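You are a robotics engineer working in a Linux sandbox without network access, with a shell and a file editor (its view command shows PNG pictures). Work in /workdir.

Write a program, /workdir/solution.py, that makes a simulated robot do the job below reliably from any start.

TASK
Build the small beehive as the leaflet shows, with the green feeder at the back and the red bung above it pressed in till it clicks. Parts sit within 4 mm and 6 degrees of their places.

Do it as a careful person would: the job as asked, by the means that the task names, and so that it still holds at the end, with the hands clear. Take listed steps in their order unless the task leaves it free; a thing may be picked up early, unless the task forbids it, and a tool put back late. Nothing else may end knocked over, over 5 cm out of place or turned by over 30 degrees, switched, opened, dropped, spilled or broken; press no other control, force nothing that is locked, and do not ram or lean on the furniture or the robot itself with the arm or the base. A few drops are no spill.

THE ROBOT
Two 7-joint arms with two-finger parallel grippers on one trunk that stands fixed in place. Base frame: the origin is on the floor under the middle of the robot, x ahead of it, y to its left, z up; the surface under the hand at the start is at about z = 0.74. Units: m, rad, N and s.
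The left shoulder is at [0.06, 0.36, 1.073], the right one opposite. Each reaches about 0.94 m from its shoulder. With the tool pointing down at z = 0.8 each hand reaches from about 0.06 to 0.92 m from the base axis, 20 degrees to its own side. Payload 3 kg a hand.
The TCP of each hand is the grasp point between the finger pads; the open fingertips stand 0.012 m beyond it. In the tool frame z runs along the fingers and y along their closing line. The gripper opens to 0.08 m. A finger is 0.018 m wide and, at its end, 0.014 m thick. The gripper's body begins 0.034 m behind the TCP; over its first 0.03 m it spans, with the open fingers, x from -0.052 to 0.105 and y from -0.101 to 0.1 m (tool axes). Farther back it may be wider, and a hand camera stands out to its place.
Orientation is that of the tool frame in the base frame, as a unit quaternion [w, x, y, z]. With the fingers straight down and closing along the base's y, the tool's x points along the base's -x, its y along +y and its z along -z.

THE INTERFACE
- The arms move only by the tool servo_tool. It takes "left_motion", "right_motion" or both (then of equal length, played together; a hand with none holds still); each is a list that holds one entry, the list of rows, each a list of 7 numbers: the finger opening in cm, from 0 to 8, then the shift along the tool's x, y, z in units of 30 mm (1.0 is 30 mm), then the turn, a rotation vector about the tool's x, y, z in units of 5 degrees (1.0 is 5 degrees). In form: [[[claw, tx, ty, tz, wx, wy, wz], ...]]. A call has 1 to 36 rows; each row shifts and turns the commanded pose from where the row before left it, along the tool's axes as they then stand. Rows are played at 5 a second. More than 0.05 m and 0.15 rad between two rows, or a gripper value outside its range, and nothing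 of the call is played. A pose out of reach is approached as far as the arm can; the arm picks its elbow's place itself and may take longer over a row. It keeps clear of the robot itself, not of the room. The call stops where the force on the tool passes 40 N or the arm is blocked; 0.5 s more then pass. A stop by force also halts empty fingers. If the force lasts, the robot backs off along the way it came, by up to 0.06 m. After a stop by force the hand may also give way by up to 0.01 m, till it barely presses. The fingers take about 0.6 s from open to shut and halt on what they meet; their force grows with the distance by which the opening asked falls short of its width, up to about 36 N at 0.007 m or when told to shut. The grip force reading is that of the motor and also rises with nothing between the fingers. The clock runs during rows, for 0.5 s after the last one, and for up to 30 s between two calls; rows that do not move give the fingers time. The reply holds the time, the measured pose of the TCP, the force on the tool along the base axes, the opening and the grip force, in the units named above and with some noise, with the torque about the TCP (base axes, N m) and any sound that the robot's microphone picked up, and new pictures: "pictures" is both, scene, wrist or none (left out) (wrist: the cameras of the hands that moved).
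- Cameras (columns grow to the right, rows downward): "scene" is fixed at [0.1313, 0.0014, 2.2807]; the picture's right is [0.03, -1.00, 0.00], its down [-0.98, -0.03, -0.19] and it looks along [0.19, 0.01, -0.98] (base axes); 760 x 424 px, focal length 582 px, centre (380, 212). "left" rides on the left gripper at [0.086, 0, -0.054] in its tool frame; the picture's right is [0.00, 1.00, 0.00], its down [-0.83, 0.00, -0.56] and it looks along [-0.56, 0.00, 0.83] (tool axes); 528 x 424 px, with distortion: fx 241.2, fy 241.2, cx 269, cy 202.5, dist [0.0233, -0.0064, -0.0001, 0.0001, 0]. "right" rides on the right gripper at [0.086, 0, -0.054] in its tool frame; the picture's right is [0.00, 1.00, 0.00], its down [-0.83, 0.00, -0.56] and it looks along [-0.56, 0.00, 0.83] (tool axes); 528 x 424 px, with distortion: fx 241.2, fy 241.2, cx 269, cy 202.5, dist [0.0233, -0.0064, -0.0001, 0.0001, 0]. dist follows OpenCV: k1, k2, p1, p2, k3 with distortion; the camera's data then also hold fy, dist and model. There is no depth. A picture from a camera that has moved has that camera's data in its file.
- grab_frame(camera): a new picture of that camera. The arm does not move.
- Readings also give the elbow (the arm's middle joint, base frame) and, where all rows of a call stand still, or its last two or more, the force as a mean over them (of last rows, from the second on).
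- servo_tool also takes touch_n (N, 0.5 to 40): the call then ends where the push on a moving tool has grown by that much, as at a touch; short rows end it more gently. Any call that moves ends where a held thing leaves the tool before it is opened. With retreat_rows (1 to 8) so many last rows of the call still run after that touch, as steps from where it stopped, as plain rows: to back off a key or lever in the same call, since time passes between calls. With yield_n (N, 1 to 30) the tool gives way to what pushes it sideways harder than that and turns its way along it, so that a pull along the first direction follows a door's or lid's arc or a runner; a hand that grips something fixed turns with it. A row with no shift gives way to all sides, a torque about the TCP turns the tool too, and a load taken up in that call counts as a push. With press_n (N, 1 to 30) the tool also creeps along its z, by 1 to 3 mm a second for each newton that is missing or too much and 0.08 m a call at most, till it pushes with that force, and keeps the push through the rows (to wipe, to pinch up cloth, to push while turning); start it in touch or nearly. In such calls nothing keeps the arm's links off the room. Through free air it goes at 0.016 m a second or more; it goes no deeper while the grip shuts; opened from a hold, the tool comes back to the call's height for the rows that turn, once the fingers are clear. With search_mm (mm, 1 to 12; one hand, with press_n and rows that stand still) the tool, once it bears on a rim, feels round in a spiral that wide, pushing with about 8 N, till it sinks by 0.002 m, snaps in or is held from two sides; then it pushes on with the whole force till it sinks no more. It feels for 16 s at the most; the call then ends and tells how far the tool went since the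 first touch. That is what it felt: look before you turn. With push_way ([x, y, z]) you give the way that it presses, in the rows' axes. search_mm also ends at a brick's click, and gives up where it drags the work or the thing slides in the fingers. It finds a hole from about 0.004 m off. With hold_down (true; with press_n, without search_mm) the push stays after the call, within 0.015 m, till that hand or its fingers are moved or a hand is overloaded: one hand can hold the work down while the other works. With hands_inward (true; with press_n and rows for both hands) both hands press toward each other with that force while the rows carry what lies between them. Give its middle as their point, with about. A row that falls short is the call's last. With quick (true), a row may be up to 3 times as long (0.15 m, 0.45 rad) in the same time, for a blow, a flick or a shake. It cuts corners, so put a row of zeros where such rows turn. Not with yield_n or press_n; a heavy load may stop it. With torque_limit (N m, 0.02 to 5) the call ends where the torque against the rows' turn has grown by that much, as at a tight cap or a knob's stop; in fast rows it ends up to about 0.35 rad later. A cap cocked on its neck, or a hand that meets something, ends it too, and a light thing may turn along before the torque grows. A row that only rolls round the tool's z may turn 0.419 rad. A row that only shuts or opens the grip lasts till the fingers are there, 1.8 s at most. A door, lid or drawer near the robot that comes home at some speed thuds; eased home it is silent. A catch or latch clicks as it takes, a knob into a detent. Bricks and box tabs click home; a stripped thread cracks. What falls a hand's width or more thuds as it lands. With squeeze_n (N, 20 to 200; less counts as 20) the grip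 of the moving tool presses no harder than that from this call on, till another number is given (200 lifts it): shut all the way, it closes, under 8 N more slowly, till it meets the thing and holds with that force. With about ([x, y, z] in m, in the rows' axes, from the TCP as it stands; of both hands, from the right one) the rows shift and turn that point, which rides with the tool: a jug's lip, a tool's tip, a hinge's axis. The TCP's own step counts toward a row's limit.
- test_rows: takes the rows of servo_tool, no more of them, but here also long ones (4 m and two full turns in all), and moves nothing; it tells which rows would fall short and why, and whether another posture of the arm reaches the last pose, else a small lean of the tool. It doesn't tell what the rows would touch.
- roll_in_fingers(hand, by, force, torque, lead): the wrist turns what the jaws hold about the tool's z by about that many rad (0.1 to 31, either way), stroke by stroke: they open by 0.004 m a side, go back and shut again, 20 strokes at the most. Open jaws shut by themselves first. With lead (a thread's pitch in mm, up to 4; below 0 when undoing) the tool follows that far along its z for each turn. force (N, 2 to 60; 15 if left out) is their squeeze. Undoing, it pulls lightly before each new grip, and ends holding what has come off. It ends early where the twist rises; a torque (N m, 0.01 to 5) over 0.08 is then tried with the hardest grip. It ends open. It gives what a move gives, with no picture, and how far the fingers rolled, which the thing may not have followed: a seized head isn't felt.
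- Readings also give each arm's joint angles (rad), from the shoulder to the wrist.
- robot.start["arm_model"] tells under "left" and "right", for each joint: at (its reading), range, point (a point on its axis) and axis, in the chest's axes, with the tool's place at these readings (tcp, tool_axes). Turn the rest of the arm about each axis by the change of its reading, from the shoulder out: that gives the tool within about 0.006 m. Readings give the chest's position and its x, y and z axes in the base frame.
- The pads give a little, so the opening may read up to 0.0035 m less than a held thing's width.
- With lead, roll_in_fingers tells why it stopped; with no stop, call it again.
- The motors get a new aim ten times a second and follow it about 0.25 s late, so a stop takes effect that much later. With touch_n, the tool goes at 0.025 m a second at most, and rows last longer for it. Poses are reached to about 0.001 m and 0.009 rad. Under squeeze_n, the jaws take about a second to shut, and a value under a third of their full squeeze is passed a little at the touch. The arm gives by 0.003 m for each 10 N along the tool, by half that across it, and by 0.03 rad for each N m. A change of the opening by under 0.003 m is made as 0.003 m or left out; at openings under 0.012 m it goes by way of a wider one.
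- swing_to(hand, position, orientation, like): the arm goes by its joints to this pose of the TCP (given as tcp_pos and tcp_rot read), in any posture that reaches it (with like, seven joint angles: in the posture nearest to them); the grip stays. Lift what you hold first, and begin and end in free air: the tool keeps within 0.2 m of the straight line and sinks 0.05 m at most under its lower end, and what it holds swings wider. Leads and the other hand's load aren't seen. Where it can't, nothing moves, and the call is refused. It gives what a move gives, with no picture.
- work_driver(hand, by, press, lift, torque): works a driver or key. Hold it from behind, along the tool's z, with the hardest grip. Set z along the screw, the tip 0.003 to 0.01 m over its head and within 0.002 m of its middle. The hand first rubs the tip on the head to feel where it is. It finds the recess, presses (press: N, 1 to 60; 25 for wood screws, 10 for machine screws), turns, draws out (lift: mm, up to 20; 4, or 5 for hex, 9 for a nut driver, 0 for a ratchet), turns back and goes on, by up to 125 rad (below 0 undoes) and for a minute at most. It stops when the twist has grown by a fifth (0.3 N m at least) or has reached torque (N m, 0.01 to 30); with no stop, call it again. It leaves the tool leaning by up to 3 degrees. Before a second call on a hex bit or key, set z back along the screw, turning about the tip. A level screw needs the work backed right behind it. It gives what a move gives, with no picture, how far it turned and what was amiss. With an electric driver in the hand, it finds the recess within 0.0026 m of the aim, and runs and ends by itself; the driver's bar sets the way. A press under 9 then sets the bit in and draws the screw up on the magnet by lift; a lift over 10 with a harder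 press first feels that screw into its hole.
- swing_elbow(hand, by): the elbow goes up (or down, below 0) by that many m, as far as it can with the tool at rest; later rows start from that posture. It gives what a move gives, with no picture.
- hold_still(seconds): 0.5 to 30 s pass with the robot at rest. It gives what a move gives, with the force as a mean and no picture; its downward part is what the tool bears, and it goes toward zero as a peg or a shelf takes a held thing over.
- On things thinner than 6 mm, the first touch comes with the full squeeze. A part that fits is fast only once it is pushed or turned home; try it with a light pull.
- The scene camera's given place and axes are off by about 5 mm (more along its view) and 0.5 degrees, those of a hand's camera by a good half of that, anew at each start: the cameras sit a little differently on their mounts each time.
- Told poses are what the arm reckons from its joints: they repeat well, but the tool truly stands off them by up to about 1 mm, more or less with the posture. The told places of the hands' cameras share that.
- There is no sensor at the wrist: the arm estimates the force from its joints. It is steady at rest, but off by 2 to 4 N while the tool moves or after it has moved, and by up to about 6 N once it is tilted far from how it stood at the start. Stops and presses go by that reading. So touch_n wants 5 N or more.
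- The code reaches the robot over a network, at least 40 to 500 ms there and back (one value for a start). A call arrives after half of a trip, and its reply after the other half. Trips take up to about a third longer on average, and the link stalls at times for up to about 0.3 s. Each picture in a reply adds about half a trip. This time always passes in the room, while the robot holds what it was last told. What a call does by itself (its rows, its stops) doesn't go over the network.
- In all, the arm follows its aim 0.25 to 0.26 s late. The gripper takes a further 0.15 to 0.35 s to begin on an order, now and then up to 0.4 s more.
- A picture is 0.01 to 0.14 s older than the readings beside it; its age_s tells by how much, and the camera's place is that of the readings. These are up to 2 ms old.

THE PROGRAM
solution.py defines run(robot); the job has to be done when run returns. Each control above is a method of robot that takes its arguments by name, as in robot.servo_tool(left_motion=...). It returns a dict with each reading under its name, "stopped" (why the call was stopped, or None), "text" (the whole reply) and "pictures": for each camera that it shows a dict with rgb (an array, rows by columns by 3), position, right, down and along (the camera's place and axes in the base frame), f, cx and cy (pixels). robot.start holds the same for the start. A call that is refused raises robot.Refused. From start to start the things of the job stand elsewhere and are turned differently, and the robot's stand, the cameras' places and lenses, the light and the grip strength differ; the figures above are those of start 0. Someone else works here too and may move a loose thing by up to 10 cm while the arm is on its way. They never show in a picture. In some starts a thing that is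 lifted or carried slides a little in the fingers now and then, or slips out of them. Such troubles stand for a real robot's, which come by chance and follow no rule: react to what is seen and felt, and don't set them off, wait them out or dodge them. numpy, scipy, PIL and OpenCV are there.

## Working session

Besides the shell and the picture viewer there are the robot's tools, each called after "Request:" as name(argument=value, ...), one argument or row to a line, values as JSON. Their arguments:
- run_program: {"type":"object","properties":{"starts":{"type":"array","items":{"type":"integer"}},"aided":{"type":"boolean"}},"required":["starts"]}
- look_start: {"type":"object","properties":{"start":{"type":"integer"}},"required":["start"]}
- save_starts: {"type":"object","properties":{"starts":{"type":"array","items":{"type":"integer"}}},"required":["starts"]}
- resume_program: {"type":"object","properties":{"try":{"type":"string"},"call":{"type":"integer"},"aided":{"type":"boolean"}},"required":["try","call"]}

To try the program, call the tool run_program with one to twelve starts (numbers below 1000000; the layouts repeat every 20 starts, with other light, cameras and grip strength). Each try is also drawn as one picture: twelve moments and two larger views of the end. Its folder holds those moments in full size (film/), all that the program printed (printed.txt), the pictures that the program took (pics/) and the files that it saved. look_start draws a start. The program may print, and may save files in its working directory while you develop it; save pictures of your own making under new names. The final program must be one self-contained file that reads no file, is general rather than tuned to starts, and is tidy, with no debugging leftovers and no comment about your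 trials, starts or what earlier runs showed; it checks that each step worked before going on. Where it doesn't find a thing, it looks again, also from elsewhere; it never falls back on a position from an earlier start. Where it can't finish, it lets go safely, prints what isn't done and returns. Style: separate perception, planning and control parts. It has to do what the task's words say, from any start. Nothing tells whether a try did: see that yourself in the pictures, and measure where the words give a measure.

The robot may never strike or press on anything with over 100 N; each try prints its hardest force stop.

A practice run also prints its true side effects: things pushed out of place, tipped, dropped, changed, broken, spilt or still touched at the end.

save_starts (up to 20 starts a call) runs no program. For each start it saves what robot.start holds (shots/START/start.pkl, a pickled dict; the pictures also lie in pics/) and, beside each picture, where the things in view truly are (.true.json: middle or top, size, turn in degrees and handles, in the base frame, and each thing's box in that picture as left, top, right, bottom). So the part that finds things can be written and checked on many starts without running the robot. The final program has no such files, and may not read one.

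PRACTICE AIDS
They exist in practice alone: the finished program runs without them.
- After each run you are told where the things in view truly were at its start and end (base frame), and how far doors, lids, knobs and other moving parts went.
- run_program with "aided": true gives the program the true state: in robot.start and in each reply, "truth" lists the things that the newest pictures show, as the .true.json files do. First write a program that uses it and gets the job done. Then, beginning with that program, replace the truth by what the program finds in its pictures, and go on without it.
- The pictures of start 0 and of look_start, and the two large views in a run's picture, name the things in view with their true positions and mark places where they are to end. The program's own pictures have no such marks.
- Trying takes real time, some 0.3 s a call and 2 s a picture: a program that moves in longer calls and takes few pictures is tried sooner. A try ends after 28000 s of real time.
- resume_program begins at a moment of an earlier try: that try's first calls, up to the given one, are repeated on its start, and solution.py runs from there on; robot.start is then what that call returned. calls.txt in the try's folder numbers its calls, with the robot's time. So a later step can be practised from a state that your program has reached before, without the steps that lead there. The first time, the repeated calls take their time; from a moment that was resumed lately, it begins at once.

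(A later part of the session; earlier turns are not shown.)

```bash
cd /workdir/dev/src; wc -l *; cat f_job.py
```

```text
  222 a_geometry.py
  121 b_shapes.py
  711 c_perception.py
  424 d_planning.py
  143 e_control.py
  471 f_job.py
 2092 total


# ==========================================================================================
# The job
# ==========================================================================================

class Builder:
    """Looks the table over and builds the hive, checking each part before the next."""

    # Targets (x, y toward the arm's own side), distance, heading and pitch of the first looks.
    SURVEY = (((480, 450), 400, 0, -25), ((560, 380), 400, 70, -25), ((780, 280), 420, 0, -5),
              ((500, 200), 380, -90, -15), ((560, 30), 380, -140, -15), ((420, 150), 340, -45, -30))
    # Turn and pitch of the views round a place, for a first look and for two further ones.
    ROUNDS = ((0, -5), (50, -22), (-50, -12))
    ATTEMPTS = 10

    def __init__(self, robot):
        self.robot, self.world = robot, World()
        self.arms = {side: Arm(robot, side) for side in ("left", "right")}
        self.planner = Planner({side: arm.reach for side, arm in self.arms.items()}, self.world)
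        self.groups, self.parts = kit(self.world.table)
        self.floor, self.stand = self.groups[0][0], self.groups[2][0]
        self.stand_shift = np.zeros(3)

    def build(self):
        self.survey()
        if apply(inv(self.stand.pose), self.floor.middle)[1] > 0:
            # The stand is the same either way round; the comb nearest the hive is to go last.
            self.world.shove(self.stand, self.stand.pose @ turn(z=180))
        for part in self.parts:
            self.persist(part, self.install)
        self.persist(self.stand, self.put_back)

    def persist(self, part, step):
        """Tries the step till it works; after any trouble, frees the hands and looks afresh."""
        for attempt in range(self.ATTEMPTS):
            try:
                if attempt:
                    self.free_hands()
                    self.find(part, variant=(attempt - 1) % len(self.ROUNDS))
                return step(part)
            except Trouble as trouble:
                print(f"Trouble: {trouble}.")
        raise Trouble(f"gave up on the {part.name}")

    # ---- Getting about ----

    def other(self, arm):
        return next(other for other in self.arms.values() if other is not arm)

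    def go(self, arm, goal):
        """Takes the hand to the goal, once the other arm is out of its way."""
        other = self.other(arm)
        if arm.wound_up and not arm.held:
            self.park(arm)
        if min(distance_to_segment(other.middle, arm.middle, goal[:3, 3]),
               distance_to_segment(goal[:3, 3], other.reach.shoulder, other.middle)) < 195:
            if not other.held:
                self.park(other)
        self.travel(arm, goal)

    def travel(self, arm, goal):
        """Takes the hand up, across above everything, and down to the goal."""
        carried = [each.held for each in self.arms.values()]
        tops = [thing.heights.max() for thing in self.world.all_but(carried)]
        safe = max(tops, default=self.world.table + LEAFLET_HEIGHT) + 20

        def above(pose):
            lowest = lowest_point(pose, arm.opening) - 10
            if arm.held:
                corners = apply(pose @ inv(arm.grip.pose), arm.held.shape.corners)
                lowest = min(lowest, corners[:, 2].min())
            return raised(pose, max(0.0, safe - lowest))

        stop = (above(arm.aim)[2, 3] > arm.aim[2, 3] + 5 and arm.move(above(arm.aim), stride=10)
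                or arm.move(above(goal)))
        if not stop:
            arm.raise_elbow()
        if stop or above(goal)[2, 3] > goal[2, 3] and arm.feel(goal):
            raise Trouble(f"the {arm.side} hand met something on its way")

    def park(self, arm):
        parking = tool_pose((350, 580 * arm.reach.sign, self.world.table + 340), 0)
        if norm(arm.pose[:3, 3] - parking[:3, 3]) > 20:
            self.travel(arm, parking)
        if arm.wound_up and not arm.held:
            arm.unwind()

    # ---- Looking ----

    def snap(self, arm):
        picture = self.robot.grab_frame(camera=arm.side)["pictures"][arm.side]
        return View(picture, arm.camera, [arm.hand, self.other(arm).hand])

    def view_from(self, arm, pose):
        """A picture from that pose, or from as near to it as the arm gets."""
        if norm(offset(arm.pose, pose)) > 25:
            with suppress(OutOfReach):
                self.travel(arm, pose)
        return self.snap(arm)

    def view_of(self, arm, target, distance, pitch, heading):
        """A picture of the target from a comfortable pose."""
        other = self.other(arm)
        return self.view_from(arm, self.planner.viewpoint(
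            arm.side, target, distance, pitch, heading, (other.reach.shoulder, other.middle)))

    def side_view(self, arm, thing, distance=400):
        """A picture of the thing, and what stands on it, from that arm's side."""
        target = np.r_[thing.middle[:2], self.world.table + 120]
        return self.view_of(arm, target, distance, 12, -70 * arm.reach.sign)

    def grip_views(self, arm, part):
        """Pictures of a gripped part; the ends of a large one are seen only by the other hand."""
        views = [self.snap(arm)]
        if part.handling.hides:
            views.append(self.side_view(self.other(arm), part, distance=500))
            self.park(self.other(arm))
        return views

    def look_over_table(self, arm, variant):
        """Pictures of the arm's half of the table; each variant takes them from other places."""
        sign, views = arm.reach.sign, []
        for each in (self.other(arm), arm):
            self.park(each)
        for (x, y), distance, heading, pitch in self.SURVEY:
            views.append(self.view_from(arm, viewpoint(
                (x, sign * y, self.world.table + 30), distance + 20 * variant,
                sign * (heading - 25 * variant), pitch)))
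        self.park(arm)
        return views

    def look_round(self, arm, place, variant):
        """Pictures of a place from three sides; each variant takes them from other places."""
        target = np.r_[place[:2], self.world.table + 50]
        self.park(self.other(arm))
        arm.opening = 80
        if arm.wound_up:
            self.park(arm)
        turned, pitch = self.ROUNDS[variant]
        outward = bearing(target - arm.reach.shoulder) - 45 * arm.reach.sign + turned
        return [self.view_of(arm, target, 360, pitch, outward + by) for by in (-110, 0, 110)]

    def survey(self):
        """Finds all things on the table, looking again from elsewhere if some are missing."""
        for variant in range(3):
            views = []
            for arm in self.arms.values():
                own = self.look_over_table(arm, variant)
                arm.camera.balance(own)
                views += own
            unseen = self.world.discover(self.groups, views)
            needed = [t.name for t in unseen if isinstance(t, Part) or t is self.floor]
            if not needed:
                self.world.things = self.world.all_but(unseen)
                return
        raise Trouble("could not find: " + ", ".join(needed))

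    def find(self, thing, variant=0):
        """Looks afresh for a thing and its neighbours: where it was last, then everywhere."""
        free = [arm for arm in self.arms.values() if not arm.held]
        nearest = min(free, key=lambda arm: norm(arm.reach.shoulder - thing.middle))
        views = self.look_round(nearest, thing.middle, variant)
        if not self.recognise(thing, views, 230):
            views += [view for arm in free for view in self.look_over_table(arm, variant)]
            if not self.recognise(thing, views, 2000):
                raise Trouble(f"the {thing.name} is nowhere to be seen")

    def recognise(self, thing, views, radius):
        """Corrects the places of the thing and of its neighbours; True if it is seen."""
        world = self.world
        carried = [arm.held for arm in self.arms.values()]
        for root in world.things:
            if (not root.carrier and root is not thing and root not in carried
                    and norm(root.middle - thing.middle) < 250):
                world.locate(root, views, None) or world.locate(root, views, 130)
        if thing is self.floor or thing is self.stand:
            return world.locate(thing, views, radius)
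        seats = [thing.pose, thing.home, *(pose for pose, _ in thing.rests)]
        seats = [seat for seat in seats if norm((seat - thing.pose)[:2, 3]) < 100]
        if not world.locate_fallen(thing, views, radius, seats):
            return False
        thing.carrier = next((carrier for pose, carrier in [(thing.home, self.floor), *thing.rests]
                              if norm((pose - thing.pose)[:3, 3]) < 30), None)
        return True

    def gauge_hive(self, arm, tool):
        """Measures the hive with the empty hand, from above that pose of the tool."""
        arm.opening = 80
        for variant in range(3):
            before = self.floor.pose
            self.go(arm, raised(tool, 90))
            if self.world.measure_hive(self.floor, [self.snap(arm)]) >= World.FOUND:
                return
            self.find(self.floor, variant)
            tool = self.floor.pose @ inv(before) @ tool
        raise Trouble("the hive could not be measured")

    # ---- Taking and leaving a part ----

    def hover(self, part, grasp):
        """Takes a close look from above the grasp; True if the part lies as that was planned."""
        arm, planned = self.arms[grasp.side], part.pose
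        arm.opening = 80
        self.go(arm, raised(part.pose @ grasp.grip.pose, 125))
        if not self.world.locate(part, [self.snap(arm)], 130):
            part.failed_grips.append((arm.side, grasp.grip))
            raise Trouble(f"the {part.name} is not where it was")
        return norm(offset(planned, part.pose)) < 5

    def approach(self, part):
        """Brings a hand over the part; returns its arm and the grip to take."""
        for _ in range(5):
            grasp = self.choose_grasp(part)
            if self.hover(part, grasp):
                return self.arms[grasp.side], grasp.grip
        raise Trouble(f"the {part.name} was never twice in the same place")

    def seize(self, arm, part, grip, opening):
        """Closes the hovering hand on the part, and checks the grip by feel and by sight."""
        tool = part.pose @ grip.pose
        part.failed_grips.append((arm.side, grip))
        arm.set_fingers(opening)
        if arm.feel(tool @ shift(z=-22)) or arm.feel(tool):
            problem = "the hand met something on its way"
        else:
            arm.set_fingers(0)
            centred = inv(grip.pose)
            centred[[0, 2], 3] = (inv(arm.pose) @ part.pose)[[0, 2], 3]
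            part.pose = arm.pose @ centred
            if abs(arm.width - grip.width) > 2.5:
                problem = f"the fingers closed to {arm.width:.0f} mm"
            elif not (self.other(arm).held
                      or self.world.confirms_grip(part, arm.pose, self.grip_views(arm, part))):
                problem = "it is not seen in the fingers as it should be"
            else:
                part.failed_grips.pop()
                return arm.hold(part, grip)
        part.pose = tool @ inv(grip.pose)
        arm.set_fingers(opening)
        arm.move(arm.aim @ shift(z=-40), stride=8)
        raise Trouble(f"could not take the {part.name}: {problem}")

    def let_go(self, arm):
        """Opens the hand and draws it back along the fingers."""
        arm.held = None
        arm.set_fingers(arm.grip.opening)
        arm.move(arm.aim @ shift(z=-40), stride=8)

    def choose_grasp(self, part):
        """Plans how to take the part, first moving things apart if there is no room."""
        for _ in range(5):
            if grasp := self.planner.grasp(part):
                return grasp
            slide = self.planner.room_for(part) or self.planner.way_out(part)
            if not slide:
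                break
            if slide.grasp.grip.width:
                self.slide(*slide)
            else:
                self.drag(*slide)
        raise Trouble(f"there is no room to take the {part.name}")

    def take(self, part):
        """Lifts the part; returns the arm that holds it by a grip fit for seating it."""
        if part.handling.hides:
            grasp = self.choose_grasp(part)
            placing = self.planner.placing(grasp.side, part, grasp.grip)
            self.gauge_hive(self.arms[grasp.side], part.home @ placing.symmetry @ grasp.grip.pose)
        arm, grip = self.approach(part)
        rest = part.pose, part.carrier
        self.seize(arm, part, grip, grip.opening)
        if part.carrier is not self.floor:
            part.rests.append(rest)
        part.carrier = None
        if arm.feel(raised(arm.aim, 25), force=20):
            raise Trouble(f"the {part.name} caught on something")
        for handovers in range(Planner.HANDOVERS, 0, -1):
            if not self.planner.placing(arm.side, part, grip):
                arm, grip = self.hand_over(arm, part, grip, handovers)
        return arm

    def hand_over(self, giver, part, grip, handovers):
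        """Passes a part that had fallen over to the other hand; returns that and its grip."""
        taker, plan = self.other(giver), self.planner.handover(giver.side, part, grip, handovers)
        if not plan:
            raise Trouble(f"the {part.name} cannot be passed from hand to hand")
        self.park(taker)
        self.travel(giver, plan.pose @ giver.grip.pose)
        taker.opening = 80
        taker.move(part.pose @ plan.grasp.grip.pose @ shift(z=-110))
        views = [self.snap(giver), self.snap(taker)]
        if self.world.measure_grip(part, giver.pose, views, turns=range(-30, 31, 3)) < 0.4:
            raise Trouble(f"the {part.name} is not seen in the fingers")
        giver.hold(part, giver.grip)
        self.seize(taker, part, plan.grasp.grip, plan.grasp.grip.width + Planner.HANDOVER_OPENING)
        self.let_go(giver)
        giver.move(giver.aim @ shift(z=-70))
        self.park(giver)
        return taker, plan.grasp.grip

    def free_hands(self):
        """Sets a held part down where it has lain before, or else straight down."""
        for arm in self.arms.values():
            if part := arm.held:
                goal = raised(arm.aim, self.world.table - part.heights.min())
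                for tool in (pose @ arm.grip.pose for pose, _ in part.rests):
                    if lean_cost(tool) + arm.reach.column_strain(tool, 130) < np.inf:
                        goal = tool
                        self.go(arm, raised(goal, part.handling.entry + 16))
                        break
                arm.feel(raised(goal, -1), force=7)
                self.let_go(arm)

    # ---- Making room ----

    def slide(self, part, grasp, step):
        """Grips the part and slides it over the table, unless it lies otherwise than planned."""
        if not self.hover(part, grasp):
            return
        arm, start = self.arms[grasp.side], part.pose
        self.seize(arm, part, grasp.grip, grasp.grip.opening)
        arm.held = None
        try:
            arm.feel(start @ motion(step) @ arm.grip.pose, force=20)
        finally:
            self.world.shove(part, arm.pose @ inv(arm.grip.pose))
            if part is self.stand:
                self.stand_shift += part.pose[:3, 3] - start[:3, 3]
            self.let_go(arm)

    def drag(self, part, grasp, step):
        """Draws the part along under the closed fingertips, and looks how far it followed."""
        arm, tool = self.arms[grasp.side], part.pose @ grasp.grip.pose
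        part.drags += 1
        arm.opening = 0
        self.go(arm, raised(tool, 20))
        if arm.feel(raised(tool, -10), force=6) and arm.pose[2, 3] < tool[2, 3] + 4:
            arm.move(raised(arm.aim, -3))
            arm.feel(about(part.pose, motion(step)) @ arm.aim, force=20)
        arm.move(raised(arm.aim, 40), stride=8)
        self.find(part)

    def put_back(self, stand):
        """Undoes the slides of the frame stand, as far as there is room."""
        for _ in range(3):
            goals = [shift(*-share * self.stand_shift) @ stand.pose
                     for share in (1, 0.85, 0.7, 0.5)]
            slide = next(self.planner.slides(stand, stand.handling.grips, goals), None)
            if norm(self.stand_shift) > 15 and slide:
                self.slide(*slide)
        if norm(self.stand_shift) > 40:
            raise Trouble("the frame stand is not back in its place")

    # ---- Seating a part ----

    def check_hive(self, arm, part, view):
        """Corrects the hive's place while the arm holds the part over it; False if it had moved."""
        if part.handling.hides:
            if not self.world.has_moved(self.floor, self.side_view(self.other(arm), self.floor)):
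                return True
        elif self.world.measure_hive(self.floor, [view]) >= World.FOUND:
            return True
        self.find(self.floor)
        return False

    def line_up(self, arm, part, height, slips, turns):
        """Holds the part that far above its seat and measures both; returns how to seat it."""
        for _ in range(5):
            placing = self.planner.placing(arm.side, part, arm.grip, slack=4)
            if not placing:
                raise Trouble(f"the {part.name} cannot be seated as it is held")
            goal = raised(part.home @ placing.symmetry, height)
            if norm(goal[:2, 3] - part.pose[:2, 3]) > 15:
                self.go(arm, goal @ arm.grip.pose)
            else:
                arm.feel(goal @ arm.grip.pose)
            view = self.snap(arm)
            if self.world.measure_grip(part, arm.pose, [view], slips, turns) < 0.4:
                raise Trouble(f"the {part.name} is not seen in the fingers")
            arm.hold(part, arm.grip)
            if not self.check_hive(arm, part, view):
                height = part.handling.entry + 16
            elif norm(offset(raised(part.home @ placing.symmetry, height), part.pose)) < 10:
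                return self.planner.placing(arm.side, part, arm.grip, slack=4) or placing
        raise Trouble(f"the {part.name} could not be lined up with its seat")

    def seat(self, arm, part):
        """Lowers the held part into its seat, again and a little aside if it hangs up.

        One that keeps hanging up close above its seat is left there for the chamfers to guide.
        """
        handling, height, slips, turns = part.handling, part.handling.entry + 16, (), ()
        for aside in ((0, 0), (0, 0), (1, 0), (-1, 0), (0, 1), (0, -1), None):
            placing = self.line_up(arm, part, height, slips, turns)
            tool = part.home @ shift(*aside or ()) @ placing.symmetry @ arm.grip.pose
            if not arm.feel(raised(tool, handling.snug + 4), force=7):
                arm.feel(raised(tool, placing.short or -1.0), force=7)
            allowed = placing.short + (9 if handling is BUNG else 4.5) if aside else 21
            height = arm.pose[2, 3] - tool[2, 3]
            NOTE("  lowered", part.name, offset(tool, arm.pose), placing.short)
            if part.shape.period:  # The touch may have moved it in the fingers.
                slips, turns = (4, -4), (4, -4, 8, -8)
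            if height < allowed:
                self.world.measure_grip(part, arm.pose, [self.snap(arm)], turns=turns)
                if part.is_over_home(4, allowed + 1):
                    return
                arm.hold(part, arm.grip)
            height = max(height, handling.snug) + 14
            arm.feel(raised(arm.aim, height - arm.pose[2, 3] + tool[2, 3]), force=20)
        raise Trouble(f"the {part.name} would not go into its seat")

    def inspect(self, arm, part, pose):
        """Looks from above and from the side how a part lies that should be at this pose."""
        arm.opening = 80
        views = [self.view_from(arm, raised(arm.aim, 80)),
                 self.side_view(self.other(arm), self.floor)]
        part.pose, part.carrier = pose, self.floor
        self.world.measure_hive(self.floor, views)
        if self.world.measure_landed(part, views, [part.pose]) < 0.4:
            raise Trouble(f"the {part.name} is not seen in its place")

    def press(self, part):
        """Presses the part with the closed fingertips; it must click, unless it was home before."""
        side, tool = self.planner.pressing(part)
        arm = self.arms[side]
        arm.opening = 0
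        self.go(arm, raised(tool, 25))
        touched = arm.feel(raised(tool, -3), force=6)
        was_home = arm.pose[2, 3] < tool[2, 3] + 2.5
        clicked = touched and arm.press_home()
        arm.move(raised(tool, 40), stride=5)
        self.inspect(arm, part, part.home)
        if not (clicked or was_home and part.is_over_home(2, 2)):
            raise Trouble(f"the {part.name} did not click")

    def install(self, part):
        """Brings the part from wherever it is into its place."""
        pressed = part.handling is BUNG
        leeway = (5, 11, 6) if pressed else (3, 4)
        if not part.is_over_home(*leeway):
            arm = self.take(part)
            self.seat(arm, part)
            self.let_go(arm)
            self.inspect(arm, part, raised(part.home, 5 if pressed else 0))
        if pressed and part.is_over_home(*leeway):
            self.press(part)
        if not part.is_over_home(3, 4):
            raise Trouble(f"the {part.name} does not sit in its place")
        part.seated, part.carrier = True, self.floor

    def withdraw(self):
        """Lets go of anything still held and takes both hands clear."""
        for _ in range(3):
            with suppress(Trouble):
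                self.free_hands()
                for arm in self.arms.values():
                    self.park(arm)
                return


def run(robot):
    builder = Builder(robot)
    try:
        builder.build()
        print("The hive is built.")
    except Trouble as trouble:
        left = [part.name for part in builder.parts if not part.seated]
        print(f"Stopped: {trouble}. Not done: {', '.join(left) or 'putting the frame stand back'}.")
    finally:
        builder.withdraw()
```

```bash
cd /workdir/dev/src; cat c_perception.py
```

```text
# ==========================================================================================
# Perception
# ==========================================================================================

# Red, green and blue of an upward face of each material, the table's being 1.
COLOURS = {"table": (1.00, 1.00, 1.00), "white": (0.95, 0.95, 0.95), "hole": (0.60, 0.53, 0.43),
           "blue": (0.57, 0.76, 0.98), "pine": (1.15, 1.01, 0.82), "brown": (0.75, 0.52, 0.36),
           "red": (1.12, 0.57, 0.43), "crimson": (1.00, 0.50, 0.52), "green": (0.32, 0.58, 0.40),
           "slate": (0.38, 0.47, 0.45), "yellow": (1.25, 1.08, 0.33), "wax": (1.00, 0.75, 0.25),
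           "cork": (0.85, 0.62, 0.40), "trough": (0.06, 0.11, 0.075), "dark": (0.10, 0.10, 0.08),
           "robot": (np.nan,) * 3}
# Mixes of red, green and blue in which hue counts for more than brightness, as shadows come and go.
OPPONENT = np.array([[1, -1, 0], [0, -0.7, 0.7], [0.17, 0.17, 0.17]], np.float32)


def tint(colours):
    """Hue and its strength, whatever the brightness."""
    return colours[..., :2] / np.maximum(colours[..., 2:], 0.02)


class Camera:
    """What is learnt about a hand's camera: how it sits on its mount, how it sees the table."""

    def __init__(self):
        self.mount = np.eye(4)
        self.white = None

    def balance(self, views):
        """Takes the table's colour to be the commonest bright hue in pictures of the table."""
        pixels = np.vstack([view.raw[:260:4, 100:430:4].reshape(-1, 3) for view in views])
        pixels = pixels[pixels[:, 1] > max(np.median(pixels[:, 1]), 1)]
        hues = pixels[:, ::2] / pixels[:, 1:2]
        counts, *bins = np.histogram2d(*hues.T, bins=40, range=[(0.9, 1.3), (0.7, 1.1)])
        commonest = np.unravel_index(cv2.GaussianBlur(counts, (0, 0), 1.5).argmax(), counts.shape)
        hue = [edges[index] + 0.005 for edges, index in zip(bins, commonest)]
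        self.white = np.median(pixels[norm(hues - hue, axis=1) < 0.04], axis=0)

    def colours(self, materials, upward):
        """The colours to expect of faces whose normals have this upward part (NaN on the robot)."""
        plain = np.array([COLOURS[material] for material in materials]).reshape(-1, 3)
        shade = 0.55 + 0.45 * np.clip(upward, 0, 1)
        return np.minimum(plain * shade[:, None], 253 / self.white) @ OPPONENT.T


class View:
    """One picture, freed of distortion, with the camera's pose and the hands at that moment."""

    def __init__(self, picture, camera, hands):
        """The first of the hands is the one that carries the camera."""
        self.camera, self.hands = camera, hands
        self.told = shift(*1000 * np.array(picture["position"]))
        axes = np.array([picture["right"], picture["down"], picture["along"]]).T
        self.told[:3, :3] = Rotation.from_matrix(axes).as_matrix()
        self.pose = self.told @ camera.mount
        self.lens = np.array([[picture["f"], 0, picture["cx"]],
                              [0, picture.get("fy", picture["f"]), picture["cy"]], [0, 0, 1]])
        self.size = picture["rgb"].shape[1::-1]
        maps = cv2.initUndistortRectifyMap(self.lens, np.array(picture.get("dist", [0.0] * 5)),
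                                           None, self.lens, self.size, cv2.CV_32FC1)
        smooth = cv2.GaussianBlur(picture["rgb"].astype(np.float32), (0, 0), 0.7)
        self.raw = cv2.remap(smooth, *maps, cv2.INTER_CUBIC, borderMode=cv2.BORDER_REPLICATE)
        self._likeness = {}

    def project(self, points):
        """The pixels and depths of points."""
        seen = apply(inv(self.pose), points) @ self.lens.T
        return seen[:, :2] / np.maximum(seen[:, 2:], 1e-3), seen[:, 2]

    def cast(self, things, pixels):
        rays = np.c_[pixels, np.ones(len(pixels))] @ inv(self.lens).T @ self.pose[:3, :3].T
        return cast([*self.hands, *things], self.pose[:3, 3], rays)

    @cached_property
    def opponent(self):
        return (self.raw / self.camera.white).astype(np.float32) @ OPPONENT.T

    @cached_property
    def unhidden(self):
        """1 where no hand is in the way."""
        columns, rows = np.meshgrid(*(np.arange(1.5, side, 4) for side in self.size))
        free = np.isinf(self.cast([], np.c_[columns.ravel(), rows.ravel()])[0])
        return cv2.resize(free.reshape(rows.shape).astype(np.float32), self.size)

    def likeness(self, material):
        """How much each pixel looks like an upward face of the material, from 0 to 1."""
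        if material not in self._likeness:
            wanted = self.camera.colours([material], [1.0])[0]
            hue, strength = self.opponent[..., :2], norm(wanted[:2])
            misfit = (np.log(np.maximum(self.opponent[..., 2] / wanted[2], 0.01)) / 0.35) ** 2
            if material == "table":
                misfit += (norm(hue, axis=2) / 0.025) ** 2
            else:
                along = hue @ wanted[:2] / strength
                across = hue @ (wanted[1], -wanted[0]) / strength
                misfit += ((np.log(np.maximum(along / strength, 0.01)) / 0.4) ** 2
                           + (across / (0.012 + 0.12 * strength)) ** 2)
            self._likeness[material] = (np.exp(-misfit / 2) * self.unhidden).astype(np.float32)
        return self._likeness[material]


def top_templates(group, cell):
    """The group from above about its first thing's middle, as {(material, height): kernel}.

    A kernel is positive on the material and negative in a band round it.
    """
    middle, fine = group[0].middle, 3
    half = int(max(norm(t.middle - middle) + t.shape.radius for t in group) / cell) + 4
    side = 2 * half + 1
    steps = (np.arange(side * fine) - (side * fine - 1) / 2) * cell / fine
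    xs, ys = np.meshgrid(steps, steps)
    height, material = from_above(group, xs.ravel() + middle[0], ys.ravel() + middle[1])
    height = np.maximum(height, 0).reshape(xs.shape).astype(np.float32)
    material = material.reshape(xs.shape)

    def grown(image, by):
        return cv2.dilate(image, cv2.getStructuringElement(
            cv2.MORPH_ELLIPSE, (2 * int(by * fine / cell) + 1,) * 2))

    in_the_open = height > grown(height, 16) - 40
    names = [name for name in set(material[in_the_open]) - {"table", "hole", "trough", "dark"}
             if np.sum(in_the_open & (material == name)) * (cell / fine) ** 2 > 200]
    kernels = {}
    for name in names:
        inside = in_the_open & (material == name)
        spread = grown(height * inside, 9)
        band = (spread > 0) & (material != name)
        weights = (inside / inside.sum() - band / band.sum()) * fine ** 2 / len(names)
        levels = 6 * np.round(np.where(inside, height, spread) / 6)
        for level in np.unique(levels[inside]):
            kernels[name, level] = cv2.resize((weights * (levels == level)).astype(np.float32),
                                              (side, side), interpolation=cv2.INTER_AREA)
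    return kernels


def layer(views, images, corner, cell, size):
    """A level map from the corner on: the mean of what the views' images hold for each place."""
    total, weight = 0.0, 0.3
    grid = shift(*corner) @ np.diag([cell, cell, 1.0, 1.0])
    for view, image in zip(views, images):
        to_picture = view.lens @ (inv(view.pose) @ grid)[:3, [0, 1, 3]]
        ahead = np.add.outer(np.arange(size[1]) * to_picture[2, 1],
                             np.arange(size[0]) * to_picture[2, 0]) + to_picture[2, 2] > 0
        value, unhidden = (
            ahead * cv2.warpPerspective(each, to_picture, size,
                                        flags=cv2.INTER_LINEAR | cv2.WARP_INVERSE_MAP)
            for each in (image, view.unhidden))
        total, weight = total + value, weight + unhidden
    return (total / weight).astype(np.float32)


def search(group, views, area, count=3, cell=3.0):
    """The likeliest slides and turns of the group, with its middle in (x0, y0, x1, y1).

    Returns (score, motion) pairs, the best first.
    """
    kernels = top_templates(group, cell)
    side = len(next(iter(kernels.values())))
    corner = np.array(area[:2]) - side // 2 * cell
    size = tuple(int(extent / cell) + side for extent in np.subtract(area[2:], area[:2]))
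    layers = {(material, level): layer(views, [view.likeness(material) for view in views],
                                       (*corner, level), cell, size) for material, level in kernels}
    period = group[0].shape.period if slant(group[0].pose) < 10 else 360
    angles = np.arange(0, max(period, 1), min(15, np.degrees(5 / (side * cell / 2))))
    best, best_angle = -np.inf, 0.0
    for angle in angles:
        turning = cv2.getRotationMatrix2D((side // 2, side // 2), -angle, 1.0)
        score = sum(cv2.matchTemplate(layers[key], cv2.warpAffine(kernel, turning, (side, side)),
                                      cv2.TM_CCORR) for key, kernel in kernels.items())
        best_angle = np.where(score > best, angle, best_angle)
        best = np.maximum(score, best)
    found = []
    for _ in range(count):
        row, column = np.unravel_index(best.argmax(), best.shape)
        place = shift(area[0] + column * cell, area[1] + row * cell)
        found.append((best[row, column],
                      place @ turn(z=best_angle[row, column]) @ shift(*-group[0].middle[:2])))
        cv2.circle(best, (int(column), int(row)), int(20 / cell), -1.0, -1)
    return found


class Unexplained:
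    """Where views show a shape's colours though the scene has no such colours there."""

    STEP = 2

    def __init__(self, shape, views, scene):
        self.shape, self.views = shape, views
        self.points, self.normals, materials = (each[:300] for each in shape.skin)
        self.materials, self.kinds = np.unique(materials, return_inverse=True)
        self.depths, self.gains = zip(*(self._weigh(view, scene) for view in views))

    def _weigh(self, view, scene):
        """The scene's depth, and how much better each material explains a pixel than the scene."""
        seen = tint(view.opponent[::self.STEP, ::self.STEP])
        pixels = self.STEP * np.indices(seen.shape[:2])[::-1].reshape(2, -1).T
        depth, expected, _ = (each.reshape(seen.shape[:2]) for each in view.cast(scene, pixels))
        misfits = {}
        for material in {*expected.ravel(), *self.materials}:
            wanted = tint(view.camera.colours([material], [0.7]))[0]
            tolerance = 0.1 + norm(wanted) / 4
            misfits[material] = np.minimum(norm(seen - wanted, axis=2) / tolerance, 2)
        as_it_is = sum(np.where(expected == name, misfit, 0) for name, misfit in misfits.items())
        gains = np.nan_to_num([as_it_is - misfits[material] for material in self.materials])
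        gains[:, [0, -1]] = gains[:, :, [0, -1]] = 0
        return depth, gains.astype(np.float32)

    def spots(self, area, table, on_table, count=2, cell=6.0):
        """Places above the area (x0, y0, x1, y1) where all views agree on the boldest colour.

        High places count only over usable table, which leaves out the pictures on the leaflet.
        """
        boldness = norm(tint(self.views[0].camera.colours(self.materials, [0.7])), axis=1)
        boldest = np.argmax(boldness * np.bincount(self.kinds))
        images = [cv2.resize(np.maximum(gains[boldest], -0.5), view.size)
                  for view, gains in zip(self.views, self.gains)]
        size = tuple(int(extent / cell) + 1 for extent in np.subtract(area[2:], area[:2]))
        heights = table + np.arange(cell, 210, cell)
        votes = np.array([layer(self.views, images, (*area[:2], z), cell, size) for z in heights])
        votes = gaussian_filter(np.maximum(votes, 0) ** 3, self.shape.radius / cell / 3)
        places = np.array([*area[:2], heights[0]]) + cell * np.indices(votes.shape)[::-1].T
        votes = votes.T * (on_table(places) | (places[..., 2] < table + 30))
        for _ in range(count):
            spot = places[np.unravel_index(votes.argmax(), votes.shape)]
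            votes[norm(places - spot, axis=3) < self.shape.radius] = 0
            yield spot

    def explained(self, turns, middles):
        """How much the shape would explain at each of these turns and places of its middle."""
        total, points = 0.0, self.points - self.shape.middle
        for view, depths, gains in zip(self.views, self.depths, self.gains):
            to_eye = np.einsum("pij,pi->pj", turns, view.pose[:3, 3] - middles)
            to_picture = view.lens @ view.pose[:3, :3].T @ turns
            seen = (points - to_eye[:, None]) @ to_picture.transpose(0, 2, 1)
            depth = np.maximum(seen[..., 2], 20)
            column, row = (
                np.clip(seen[..., axis] / depth / self.STEP + 0.5, 0, side - 1).astype(int)
                for axis, side in enumerate(depths.shape[::-1]))
            facing = np.maximum(to_eye @ self.normals.T - np.sum(points * self.normals, axis=1), 0)
            total += np.sum(gains[self.kinds, row, column] * facing / depth
                            * (depth < depths[row, column] + 4), axis=1)
        return total

    def poses(self, spot, table, count=10):
        """Poses near the spot, turned any way, in which the shape explains most; the best first."""
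        chance, radius = np.random.default_rng(0), self.shape.radius
        corners = self.shape.corners - self.shape.middle

        def best_of(turns, middles, rivals):
            middles[:, 2] = np.maximum(middles[:, 2], table - (turns[:, 2] @ corners.T).min(axis=1))
            scores = self.explained(turns, middles).reshape(-1, rivals)
            best = scores.argmax(axis=1) + rivals * np.arange(len(scores))
            return turns[best], middles[best], scores.max(axis=1)

        turns = Rotation.from_quat(chance.normal(size=(300 * count, 4))).as_matrix()
        middles = spot + chance.normal(0, radius / 5, (len(turns), 3))
        turns, middles, _ = best_of(turns, middles, 300)
        for spread in np.geomspace(0.3, 0.02, 40):
            steps = chance.normal(0, spread, (count, 40, 6))
            steps[:, 0] = 0
            steps = steps.reshape(-1, 6)
            turns, middles, scores = best_of(
                Rotation.from_rotvec(steps[:, 3:]).as_matrix() @ np.repeat(turns, 40, axis=0),
                np.repeat(middles, 40, axis=0) + steps[:, :3] * radius / 2, 40)
        poses = np.array([shift(*middle) for middle in middles])
        poses[:, :3, :3] = turns
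        return [pose @ shift(*-self.shape.middle) for pose in poses[np.argsort(-scores)]]


# Points on a thing's edges (in its own frame) that a view should show. For each: the axis that
# the edge runs along, the direction across it in the picture, the steps in colour and in tint that
# way, whether it is near the camera, and how much wider to search for that.
Outline = namedtuple("Outline", "view thing points axis across step tint_step near zoom")


def outline(view, thing, scene):
    points, ways = thing.shape.edge_points
    pixels, depth = view.project(apply(thing.pose, points))
< truncated lines 280-392 >
...ine in lines if len(line.points)]


def align(lines, freedoms, reach):
    """Uses the freedoms to lay the outlines on the edges within reach of them."""
    stiffness = np.concatenate([freedom.leeway for freedom in freedoms]) ** -2
    for _ in range(2):
        edges = [find_edges(line, reach) for line in lines]
        for tolerance in (reach / 2, reach / 3, reach / 5):
            matrix = np.diag(stiffness)
            pull = stiffness * np.concatenate([freedom.used for freedom in freedoms])
            for line, found in zip(lines, edges):
                miss, slopes = edge_equations(line, found, freedoms)
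                weighted = slopes.T / (1 + (miss / tolerance) ** 2) / (1 + (reach / 8) ** 2)
                matrix += weighted @ slopes
                pull += weighted @ miss
            for freedom, step in zip(freedoms, np.linalg.solve(matrix, -pull).reshape(-1, 6)):
                freedom.move(step)


def fit(scene, views, freedoms, reaches=(8, 4, 2.5)):
    """Aligns all things of the scene that have a freedom, from coarse to fine."""
    things = [thing for thing in scene if any(thing in freedom.frames for freedom in freedoms)]
    for reach in reaches:
        align(outlines(things, views, scene), freedoms, reach)


def support(lines, graded=False):
    """The share of the outlines that the pictures show where they should be.

    Short edges count for more than their length, so that a slide along the long ones shows.
    If graded, an edge counts the less the further off it lies.
    """
    shown, expected = 0.0, 1.5
    for line in lines:
        pixels, _ = line.view.project(apply(line.thing.pose, line.points))
        miss = norm(find_edges(line, 3) - pixels, axis=1) / line.zoom
        weights = np.bincount(line.axis)[line.axis] ** -0.5
        shown += (weights * (1 - graded * miss ** 2))[miss < 1].sum()
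        expected += weights.sum()
    return shown / expected


def best_guess(group, guesses, movers, refine, head_start=0.02):
    """Refines the group from each guess (a motion) and leaves the movers as the best one did.

    `refine` returns the support that it reached. The first guess is the expected one: another
    must beat it by the head start.
    """
    start = best = [mover.pose for mover in movers]
    best_support, to_beat = 0.0, -1.0
    for number, guess in enumerate(guesses):
        for mover, pose in zip(movers, start):
            mover.pose = guess @ pose if mover in group else pose
        shown = refine()
        if shown > to_beat:
            best_support, best = shown, [mover.pose for mover in movers]
            to_beat = shown + (0.01 if number else head_start)
        if to_beat > 0.97:
            break
    for mover, pose in zip(movers, best):
        mover.pose = pose
    return best_support


def about(frame, step):
    """The step, given in the frame's axes, as a motion in the base frame."""
    return frame @ step @ inv(frame)


class World:
    """What is believed about the table and the things on it, and how pictures correct that."""

    AREA = (200.0, -620.0, 1020.0, 760.0)
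    CELL = 5.0
    FOUND = 0.5

    def __init__(self):
        self.table = 740.0
        self.usable = None
        self.things = []

    def all_but(self, excepted):
        return [thing for thing in self.things if thing not in excepted]

    def group(self, thing):
        """Everything that slides with the thing, the one that stands on the table first."""
        root = thing.carrier or thing
        return [root] + [other for other in self.things if other.carrier is root]

    def discover(self, groups, views):
        """Finds the groups anywhere on the table and, with them, how the cameras are mounted.

        Returns the things that the pictures do not bear out.
        """
        for group in groups:
            _, move = search(group, views, self.AREA, count=1)[0]
            for thing in group:
                thing.pose = move @ thing.pose
        self.things = [thing for group in groups for thing in group]
        self.calibrate(views)
        self.trace_table(views)
        return [group[0] for group in groups
                if not self.locate(group[0], views, None, either_way=True)
                and not self.locate(group[0], views, 2000, either_way=True)]

    def calibrate(self, views):
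        """Fits the cameras' mounts to the things far off and to the hands' own pads close by."""
        mounts = {view.camera: each_alike([v for v in views if v.camera is view.camera], 3, 0.3)
                  for view in views}
        height = together(self.things, (0.01, 0.01, 1.5, 0.01, 0.01, 0.01), shift(550, 0, 740))
        freedoms = [height, *mounts.values(),
                    *(together([view, view.hands[0]], [0.6] * 3 + [0.05] * 3) for view in views),
                    *(self.sliding(thing) for thing in self.things if not thing.carrier)]
        fit(self.things, views, freedoms, reaches=(8, 4))
        for reach in (5, 3, 2.5):
            align(outlines(self.things, views, self.things) + [pad_outline(view) for view in views],
                  freedoms, reach)
        self.table += height.used[2]
        for camera, freedom in mounts.items():
            camera.mount = camera.mount @ motion(freedom.used)

    def trace_table(self, views):
        """Maps where things can stand: the bare table, the known things and the gaps between."""
        def within(distance, cells):
            return distance_transform_edt(~cells) * self.CELL < distance

        size = tuple(self._cells(np.array([self.AREA[2:]]))[0])
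        likeness = layer(views, [view.likeness("table") for view in views],
                         (*self.AREA[:2], self.table), self.CELL, size)
        patches, _ = label(binary_opening(likeness > 0.35, np.ones((7, 7))))
        taken = np.zeros(likeness.shape, np.uint8)
        for thing in self.things:
            corners = self._cells(apply(thing.pose, thing.shape.corners))
            cv2.fillConvexPoly(taken, cv2.convexHull(corners), 1)
        bare = (patches > 0) & np.isin(patches, patches[within(35, taken > 0)])
        self.usable = ~within(70, ~within(70, bare | (taken > 0)))

    def _cells(self, points):
        inside = np.clip(points[..., :2], self.AREA[:2], self.AREA[2:])
        return ((inside - self.AREA[:2]) / self.CELL).astype(np.int32)

    def on_table(self, points):
        """Which of the points lie over usable table."""
        cells = self._cells(points)
        return np.pad(self.usable, (0, 1))[cells[..., 1], cells[..., 0]]

    def shove(self, root, pose):
        """Notes that a thing, with all that sits in it, has come to this pose."""
        move = pose @ inv(root.pose)
        for thing in self.group(root):
            thing.pose = move @ thing.pose

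    @contextmanager
    def supposing(self, root, pose):
        """For the while, the thing is taken to have come to this pose."""
        before = root.pose
        self.shove(root, pose)
        try:
            yield
        finally:
            self.shove(root, before)

    def sliding(self, thing):
        """The freedom of the thing's group to slide and turn on the table."""
        group = self.group(thing)
        spin = 10 if group[0].shape.period or slant(group[0].pose) > 10 else 0.01
        return together(group, (20, 20, 0.4, 0.15, 0.15, spin), shift(*group[0].middle))

    def play(self, thing):
        """The freedoms of the thing's group on the table and of its members in their seats."""
        return [self.sliding(thing),
                *(together([rider], (0.5, 0.5, 0.2, 0.2, 0.2, 0.3), shift(*rider.middle))
                  for rider in self.group(thing)[1:])]

    def levelled(self, pose):
        """The pose standing flat on the table."""
        return shift(*pose[:2, 3], self.table) @ turn(z=bearing(pose[:2, 0]))

    def _area(self, thing, radius):
        return np.clip(np.add.outer([-radius, radius], thing.middle[:2]),
                       self.AREA[:2], self.AREA[2:]).ravel()

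    def locate(self, thing, views, radius, either_way=False):
        """Corrects the place of the thing's group, searching that far round; True if it is seen."""
        group = self.group(thing)
        root, before = group[0], [t.pose for t in group]
        guesses = [np.eye(4)]
        if radius:
            found = search(group, views, self._area(root, radius))
            guesses += [move for score, move in found if score > 0.05]
        if root.shape.period == 360 and slant(root.pose) < 10:
            half_turn = about(shift(*root.middle), turn(z=180))
            guesses += [move @ half_turn for move in guesses[0 if either_way else 1:]]
        guesses = self._distinct(root, guesses)
        shown = self._best_fit(group, guesses, views, lambda: self.play(thing))
        if shown < self.FOUND:
            for member, pose in zip(group, before):
                member.pose = pose
        return shown >= self.FOUND

    def support(self, things, views):
        return support(outlines(things, views, self.things))

    def _best_fit(self, group, guesses, views, freedoms, head_start=0.02, possible=lambda: True):
        def refine():
            fit(self.things, views, freedoms())
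            return self.support(group, views) if possible() else 0.0

        return best_guess(group, guesses, self.things, refine, head_start)

    @staticmethod
    def _distinct(root, guesses):
        """The guesses turned, where the shape allows it, as little as possible; no two alike."""
        kept = []
        for guess in guesses:
            same = [guess @ about(root.pose, symmetry) for symmetry in root.shape.symmetries()]
            guess = max(same, key=lambda move: np.trace(move[:3, :3]))
            steps = [offset(other @ root.pose, guess @ root.pose) for other in kept]
            if all(norm(step[:3]) > 6 or (root.shape.period and norm(step[3:]) > 5)
                   for step in steps):
                kept.append(guess)
        return kept

    def measure_hive(self, floor, views):
        """Fits the hive afresh to close views, each but the first of which may be a little off.

        Returns its support; if that is poor, the hive is left as it was.
        """
        group = self.group(floor)
        before = [thing.pose for thing in group]
        self.shove(floor, self.levelled(floor.pose))
        for part in group[1:]:
            part.pose = part.home if part.seated else part.pose
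        freedoms = [*self.play(floor), *(each_alike([view], 1.2, 0.2) for view in views[1:])]
        fit(self.things, views, freedoms, reaches=(5, 2.5, 2.5))
        shown = self.support(group, views)
        if shown < self.FOUND:
            for thing, pose in zip(group, before):
                thing.pose = pose
        return shown

    def has_moved(self, thing, view):
        """Whether a view from afar shows the thing's group well off its believed place."""
        group = self.group(thing)
        before = [member.pose for member in group]
        shown = self._best_fit(group, [np.eye(4)], [view], lambda: self.play(thing))
        moved = shown < 0.25 or norm(offset(before[0], group[0].pose)) > 6
        for member, pose in zip(group, before):
            member.pose = pose
        return moved

    def measure_grip(self, part, tool, views, slips=(), turns=()):
        """Fits the held part, which may have slid down in the fingers; returns its support.

        It may also lie further along between them by one of the slips, or have one of the turns.
        """
        def refine():
            freedom = together([part], leeway, tool)
            for reach in (4, 2.5):
                align(lines, [freedom], reach)
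            return support(lines, graded=True)

        lengthwise = turn(z=bearing(tool[:2, 1]) - 90)[:3, 0]
        guesses = [*(shift(z=-slide) for slide in (0, 3, 5, 7, 9)),
                   *(shift(*slip * lengthwise) for slip in slips),
                   *(about(tool, turn(y=angle)) for angle in turns)]
        leeway = (0.6, 0.3, 0.5, 0.3, 1.0 if turns else 0.3, 0.3 if part.shape.period else 0.01)
        lines = outlines([part], views, self.things)
        best_guess([part], guesses, [part], refine, head_start=0.1)
        return support(lines)

    def confirms_grip(self, part, tool, views):
        """Whether the views show the part in the fingers, and not further along between them."""
        believed = part.pose
        slips = np.r_[-96:-19:4, 20:97:4] if part.shape.period and not part.carrier else ()
        shown = self.measure_grip(part, tool, views, slips=slips)
        moved, part.pose = norm((part.pose - believed)[:2, 3]), believed
        return shown >= 0.4 and moved < 10

    def measure_landed(self, part, views, seats, others=()):
        """Fits a part that should lie in or hang above one of the seats, or else at other poses.

        Returns its support.
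        """
        def possible():
            return (any(norm((seat - part.pose)[:3, 3] * (1, 1, 0.3)) < 12 for seat in seats)
                    or not any(map(part.intrudes, self.all_but([part]))))

        hang_ups = [(0, 0, 0), (6, 0, 0), (13, 0, 0), (20, 0, 0), (5, 0, 5), (5, 0, -5), (4, 3, 0),
                    (4, -3, 0), (10, 0, 9), (10, 0, -9)]
        poses = [seat @ about(shift(*part.shape.middle), motion((0, 0, z, x, y, 0)))
                 for seat, (z, x, y) in product(seats, hang_ups)]
        return self._best_fit([part], [pose @ inv(part.pose) for pose in [*poses, *others]], views,
                              lambda: [together([part], [2] * 6, shift(*part.middle))],
                              head_start=0.1, possible=possible)

    def locate_fallen(self, part, views, radius, seats):
        """Finds a part that may be in one of the seats or lie any way round; True if it is seen."""
        def turned(poses, rotations):
            return [pose @ about(shift(*part.shape.middle), turn(*rotation))
                    for pose, rotation in product(poses, rotations)]

        before, area = part.pose, self._area(part, radius)
        upright = Thing(part.name, part.shape, shift(z=self.table))
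        others = [move @ upright.pose for _, move in search([upright], views, area)]
        if part.shape.period == 360:
            others += turned(others, [(0, 0, 180)])
        elif not part.shape.period:
            others += turned([*others, *(raised(seat, 6) for seat in seats)], [(180, 0, 0)])
        clues = Unexplained(part.shape, views, self.all_but([part]))
        for spot in clues.spots(area, self.table, self.on_table):
            poses = clues.poses(spot, self.table)
            others += poses[:5] + turned(poses[:1], [(90, 0, 0), (-90, 0, 0), *180 * np.eye(3)])
        shown = self.measure_landed(part, views, seats, others)
        if shown < self.FOUND:
            part.pose = before
        elif norm(offset(part.pose, self.levelled(part.pose))) < 4:
            part.pose = self.levelled(part.pose)
        return shown >= self.FOUND
```

```bash
cd /workdir/dev/src; cat b_shapes.py; ls ../../runs/044_start307 ../../runs/044_start307/d | head -80
```

```text
# ==========================================================================================
# The parts and the hand. Each part stands on z = 0 of its own frame; +y is the hive's back.
# ==========================================================================================

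SIDES = (-1, 1)
SLOT_PITCH = 34.0


def floor_shape():
    solids = [box(-80, 80, -144.6, 109.7, 14, 28, "brown"),
              box(-57.5, 57.5, 87, 101, 28, 44, "brown")]
    for s in SIDES:
        solids += [box(s * 50, s * 76, -143.6, 108.7, 0, 14, "brown"),
                   box(s * 57.5, s * 71.5, -85.8, 101, 28, 44, "brown"),
                   box(s * 65.5, s * 71.5, -101, -85.8, 28, 42.3, "brown")]
    for s, e in product(SIDES, SIDES):
        guide = np.array([(0, 28), (7.7, 28), (7.7, 55), (3, 55), (0, 52)])
        solids += [prism((guide + (72.5, 0)) * (s, 1), 1, e * 75.2, e * 110, "brown"),
                   prism((guide + (102, 0)) * (e, 1), 0, s * 52, s * 72.7, "brown")]
    return Shape(solids, period=360)


def entrance_shape():
    return Shape([box(-64.5, 64.5, -7, 7, 8.3, 15.4, "red"),
                  *(box(s * 14.3, s * 64.5, -7, 7, 0, 8.3, "red") for s in SIDES)])


def rack_solids(bottom, top):
    """Two notched walls on which five frames hang."""
    solids = []
    for s in SIDES:
        solids.append(box(s * 57.5, s * 65.5, -87, 87, 0, bottom, "pine"))
        for middle in np.arange(-2.5, 3) * SLOT_PITCH:
            tooth = np.array([(-9, bottom), (-9, top - 2), (-7, top),
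                              (7, top), (9, top - 2), (9, bottom)]) + (middle, 0)
            solids.append(prism(tooth, 0, s * 57.5, s * 65.5, "pine"))
    return solids


def body_shape():
    solids = rack_solids(93.3, 105.3)
    wall = np.array([(0, 0), (6, 0), (6, 113.3), (1.4, 113.3), (0, 111.8)])
    for s in SIDES:
        solids += [prism((wall + (65.5, 0)) * (s, 1), 1, -101, 101, "blue"),
                   prism((wall + (95, 0)) * (s, 1), 0, -71.5, 71.5, "blue"),
                   box(-65.5, 65.5, s * 87, s * 95, 0, 105.3, "pine")]
    return Shape(solids)


def stand_shape():
    solids = [box(-71.5, 71.5, -87, 87, 0, 5, "pine")]
    for s in SIDES:
        solids += [box(s * 57.4, s * 65.5, -87, 87, 5, 86, "pine"),
                   box(s * 65.5, s * 71.5, -87, 87, 5, 98, "pine")]
        for middle in np.arange(-2.5, 3) * SLOT_PITCH:
            y0, y1 = np.clip([middle - 8.6, middle + 8.6], -87, 87)
            solids.append(box(s * 57.4, s * 65.5, y0, y1, 86, 98, "pine"))
    return Shape(solids)


def comb_shape():
    return Shape([box(-64.5, 64.5, -7.5, 7.5, 76, 86, "pine"),
                  box(-46.5, 46.5, -6, 6, 0, 6, "pine"),
                  box(-46.5, 46.5, -3, 3, 6, 76, "wax"),
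                  *(box(s * 46.5, s * 52.5, -6, 6, 0, 76, "pine") for s in SIDES)])


def feeder_shape():
    return Shape([box(-64.5, 64.5, -7.5, 7.5, 76, 86, "green"),
                  box(-52.5, 52.5, -7.5, 7.5, 0, 76, "green"),
                  box(-49.3, 49.3, -4.4, 4.4, 84, 86.02, "trough")])


FEED_HOLE, CAGE_HOLE = (30.0, 68.2), (-36.0, -17.1)


def board_shape():
    return Shape([box(-64.7, 64.7, -94.3, 94.3, 0, 5.6, "pine"),
                  box(-6.6, 6.6, -24.6, 24.6, 5.6, 22.4, "brown"),
                  cone(10.3, 10.3, 4, 5.62, "hole", *FEED_HOLE),
                  cone(7.5, 7.5, 4, 5.62, "hole", *CAGE_HOLE)], period=360)


def cage_shape():
    return Shape([cone(4, 6.6, 0, 3, "yellow"), cone(6.6, 6.6, 3, 40.8, "yellow"),
                  cone(11.6, 11.6, 40.8, 55.6, "yellow")], period=0)


def bung_shape():
    return Shape([cone(9.8, 9.8, 0, 6, "cork"), cone(14, 14, 6, 18.4, "crimson"),
                  cone(14, 12, 18.4, 20.2, "crimson")], period=0)


def roof_shape():
    return Shape([box(-7.7, 7.7, -115.5, 115.5, 62, 81.8, "slate"),
                  prism([(-80, 0), (80, 0), (80, 36), (0, 61.6), (-80, 36)], 1, -110, 110, "white"),
                  *(prism([(0, 67.6), (s * 87, 39.5), (s * 87, 33.8), (0, 61.9)],
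                          1, -116.3, 116.3, "slate") for s in SIDES)])


def block_shape():
    return Shape([box(-25, 25, -25, 25, 0, 30, "pine"), cone(8, 8, 28, 30.02, "dark")], period=90)


def hand_boxes(opening):
    """Fingers, casing, camera and wrist as rows (x0, x1, y0, y1, z0, z1) in the tool frame."""
    boxes = [(-25, 25, -101, 101, -100, -34), (-52, -20, -17, 17, -100, -38),
             (20, 108, -16, 16, -100, -50), (-50, 50, -50, 50, -300, -100)]
    for s, (thickness, tip) in product(SIDES, ((14.5, 12), (18.5, -3), (22.5, -9), (27, -15))):
        faces = sorted([s * opening / 2, s * (opening / 2 + thickness)])
        boxes.append((-9, 9, *faces, -34, tip))
    return np.array(boxes, float)


@lru_cache(maxsize=None)
def hand_shape(opening):
    """The hand with a margin round it, for leaving out what it hides in a picture."""
    grown = hand_boxes(opening) + np.tile([-2.5, 2.5], 3)
    return Shape([box(*limits, "robot") for limits in grown])
../../runs/044_start307:
calls.txt
d
film
film.png
hist.pkl
log.txt
pics
printed.txt
solution.py

../../runs/044_start307/d:
000_state_find.pkl
009_fallen.pkl
009_landed.pkl
009_loc.pkl
009_state_install.pkl
012_loc.pkl
012_state_find.pkl
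020_fallen.pkl
020_landed.pkl
020_loc.pkl
020_state_install.pkl
022_loc.pkl
022_state_find.pkl
028_fallen.pkl
028_landed.pkl
028_loc.pkl
028_state_install.pkl
028_state_press.pkl
047_hive.pkl
047_landed.pkl
047_state_find.pkl
054_fallen.pkl
054_landed.pkl
054_loc.pkl
054_state_install.pkl
054_state_press.pkl
073_hive.pkl
073_landed.pkl
073_state_find.pkl
080_fallen.pkl
080_landed.pkl
080_loc.pkl
080_state_install.pkl
082_loc.pkl
089_held.pkl
095_held.pkl
110_held.pkl
110_hive.pkl
113_held.pkl
120_hive.pkl
120_landed.pkl
120_state_press.pkl
141_hive.pkl
141_landed.pkl
```

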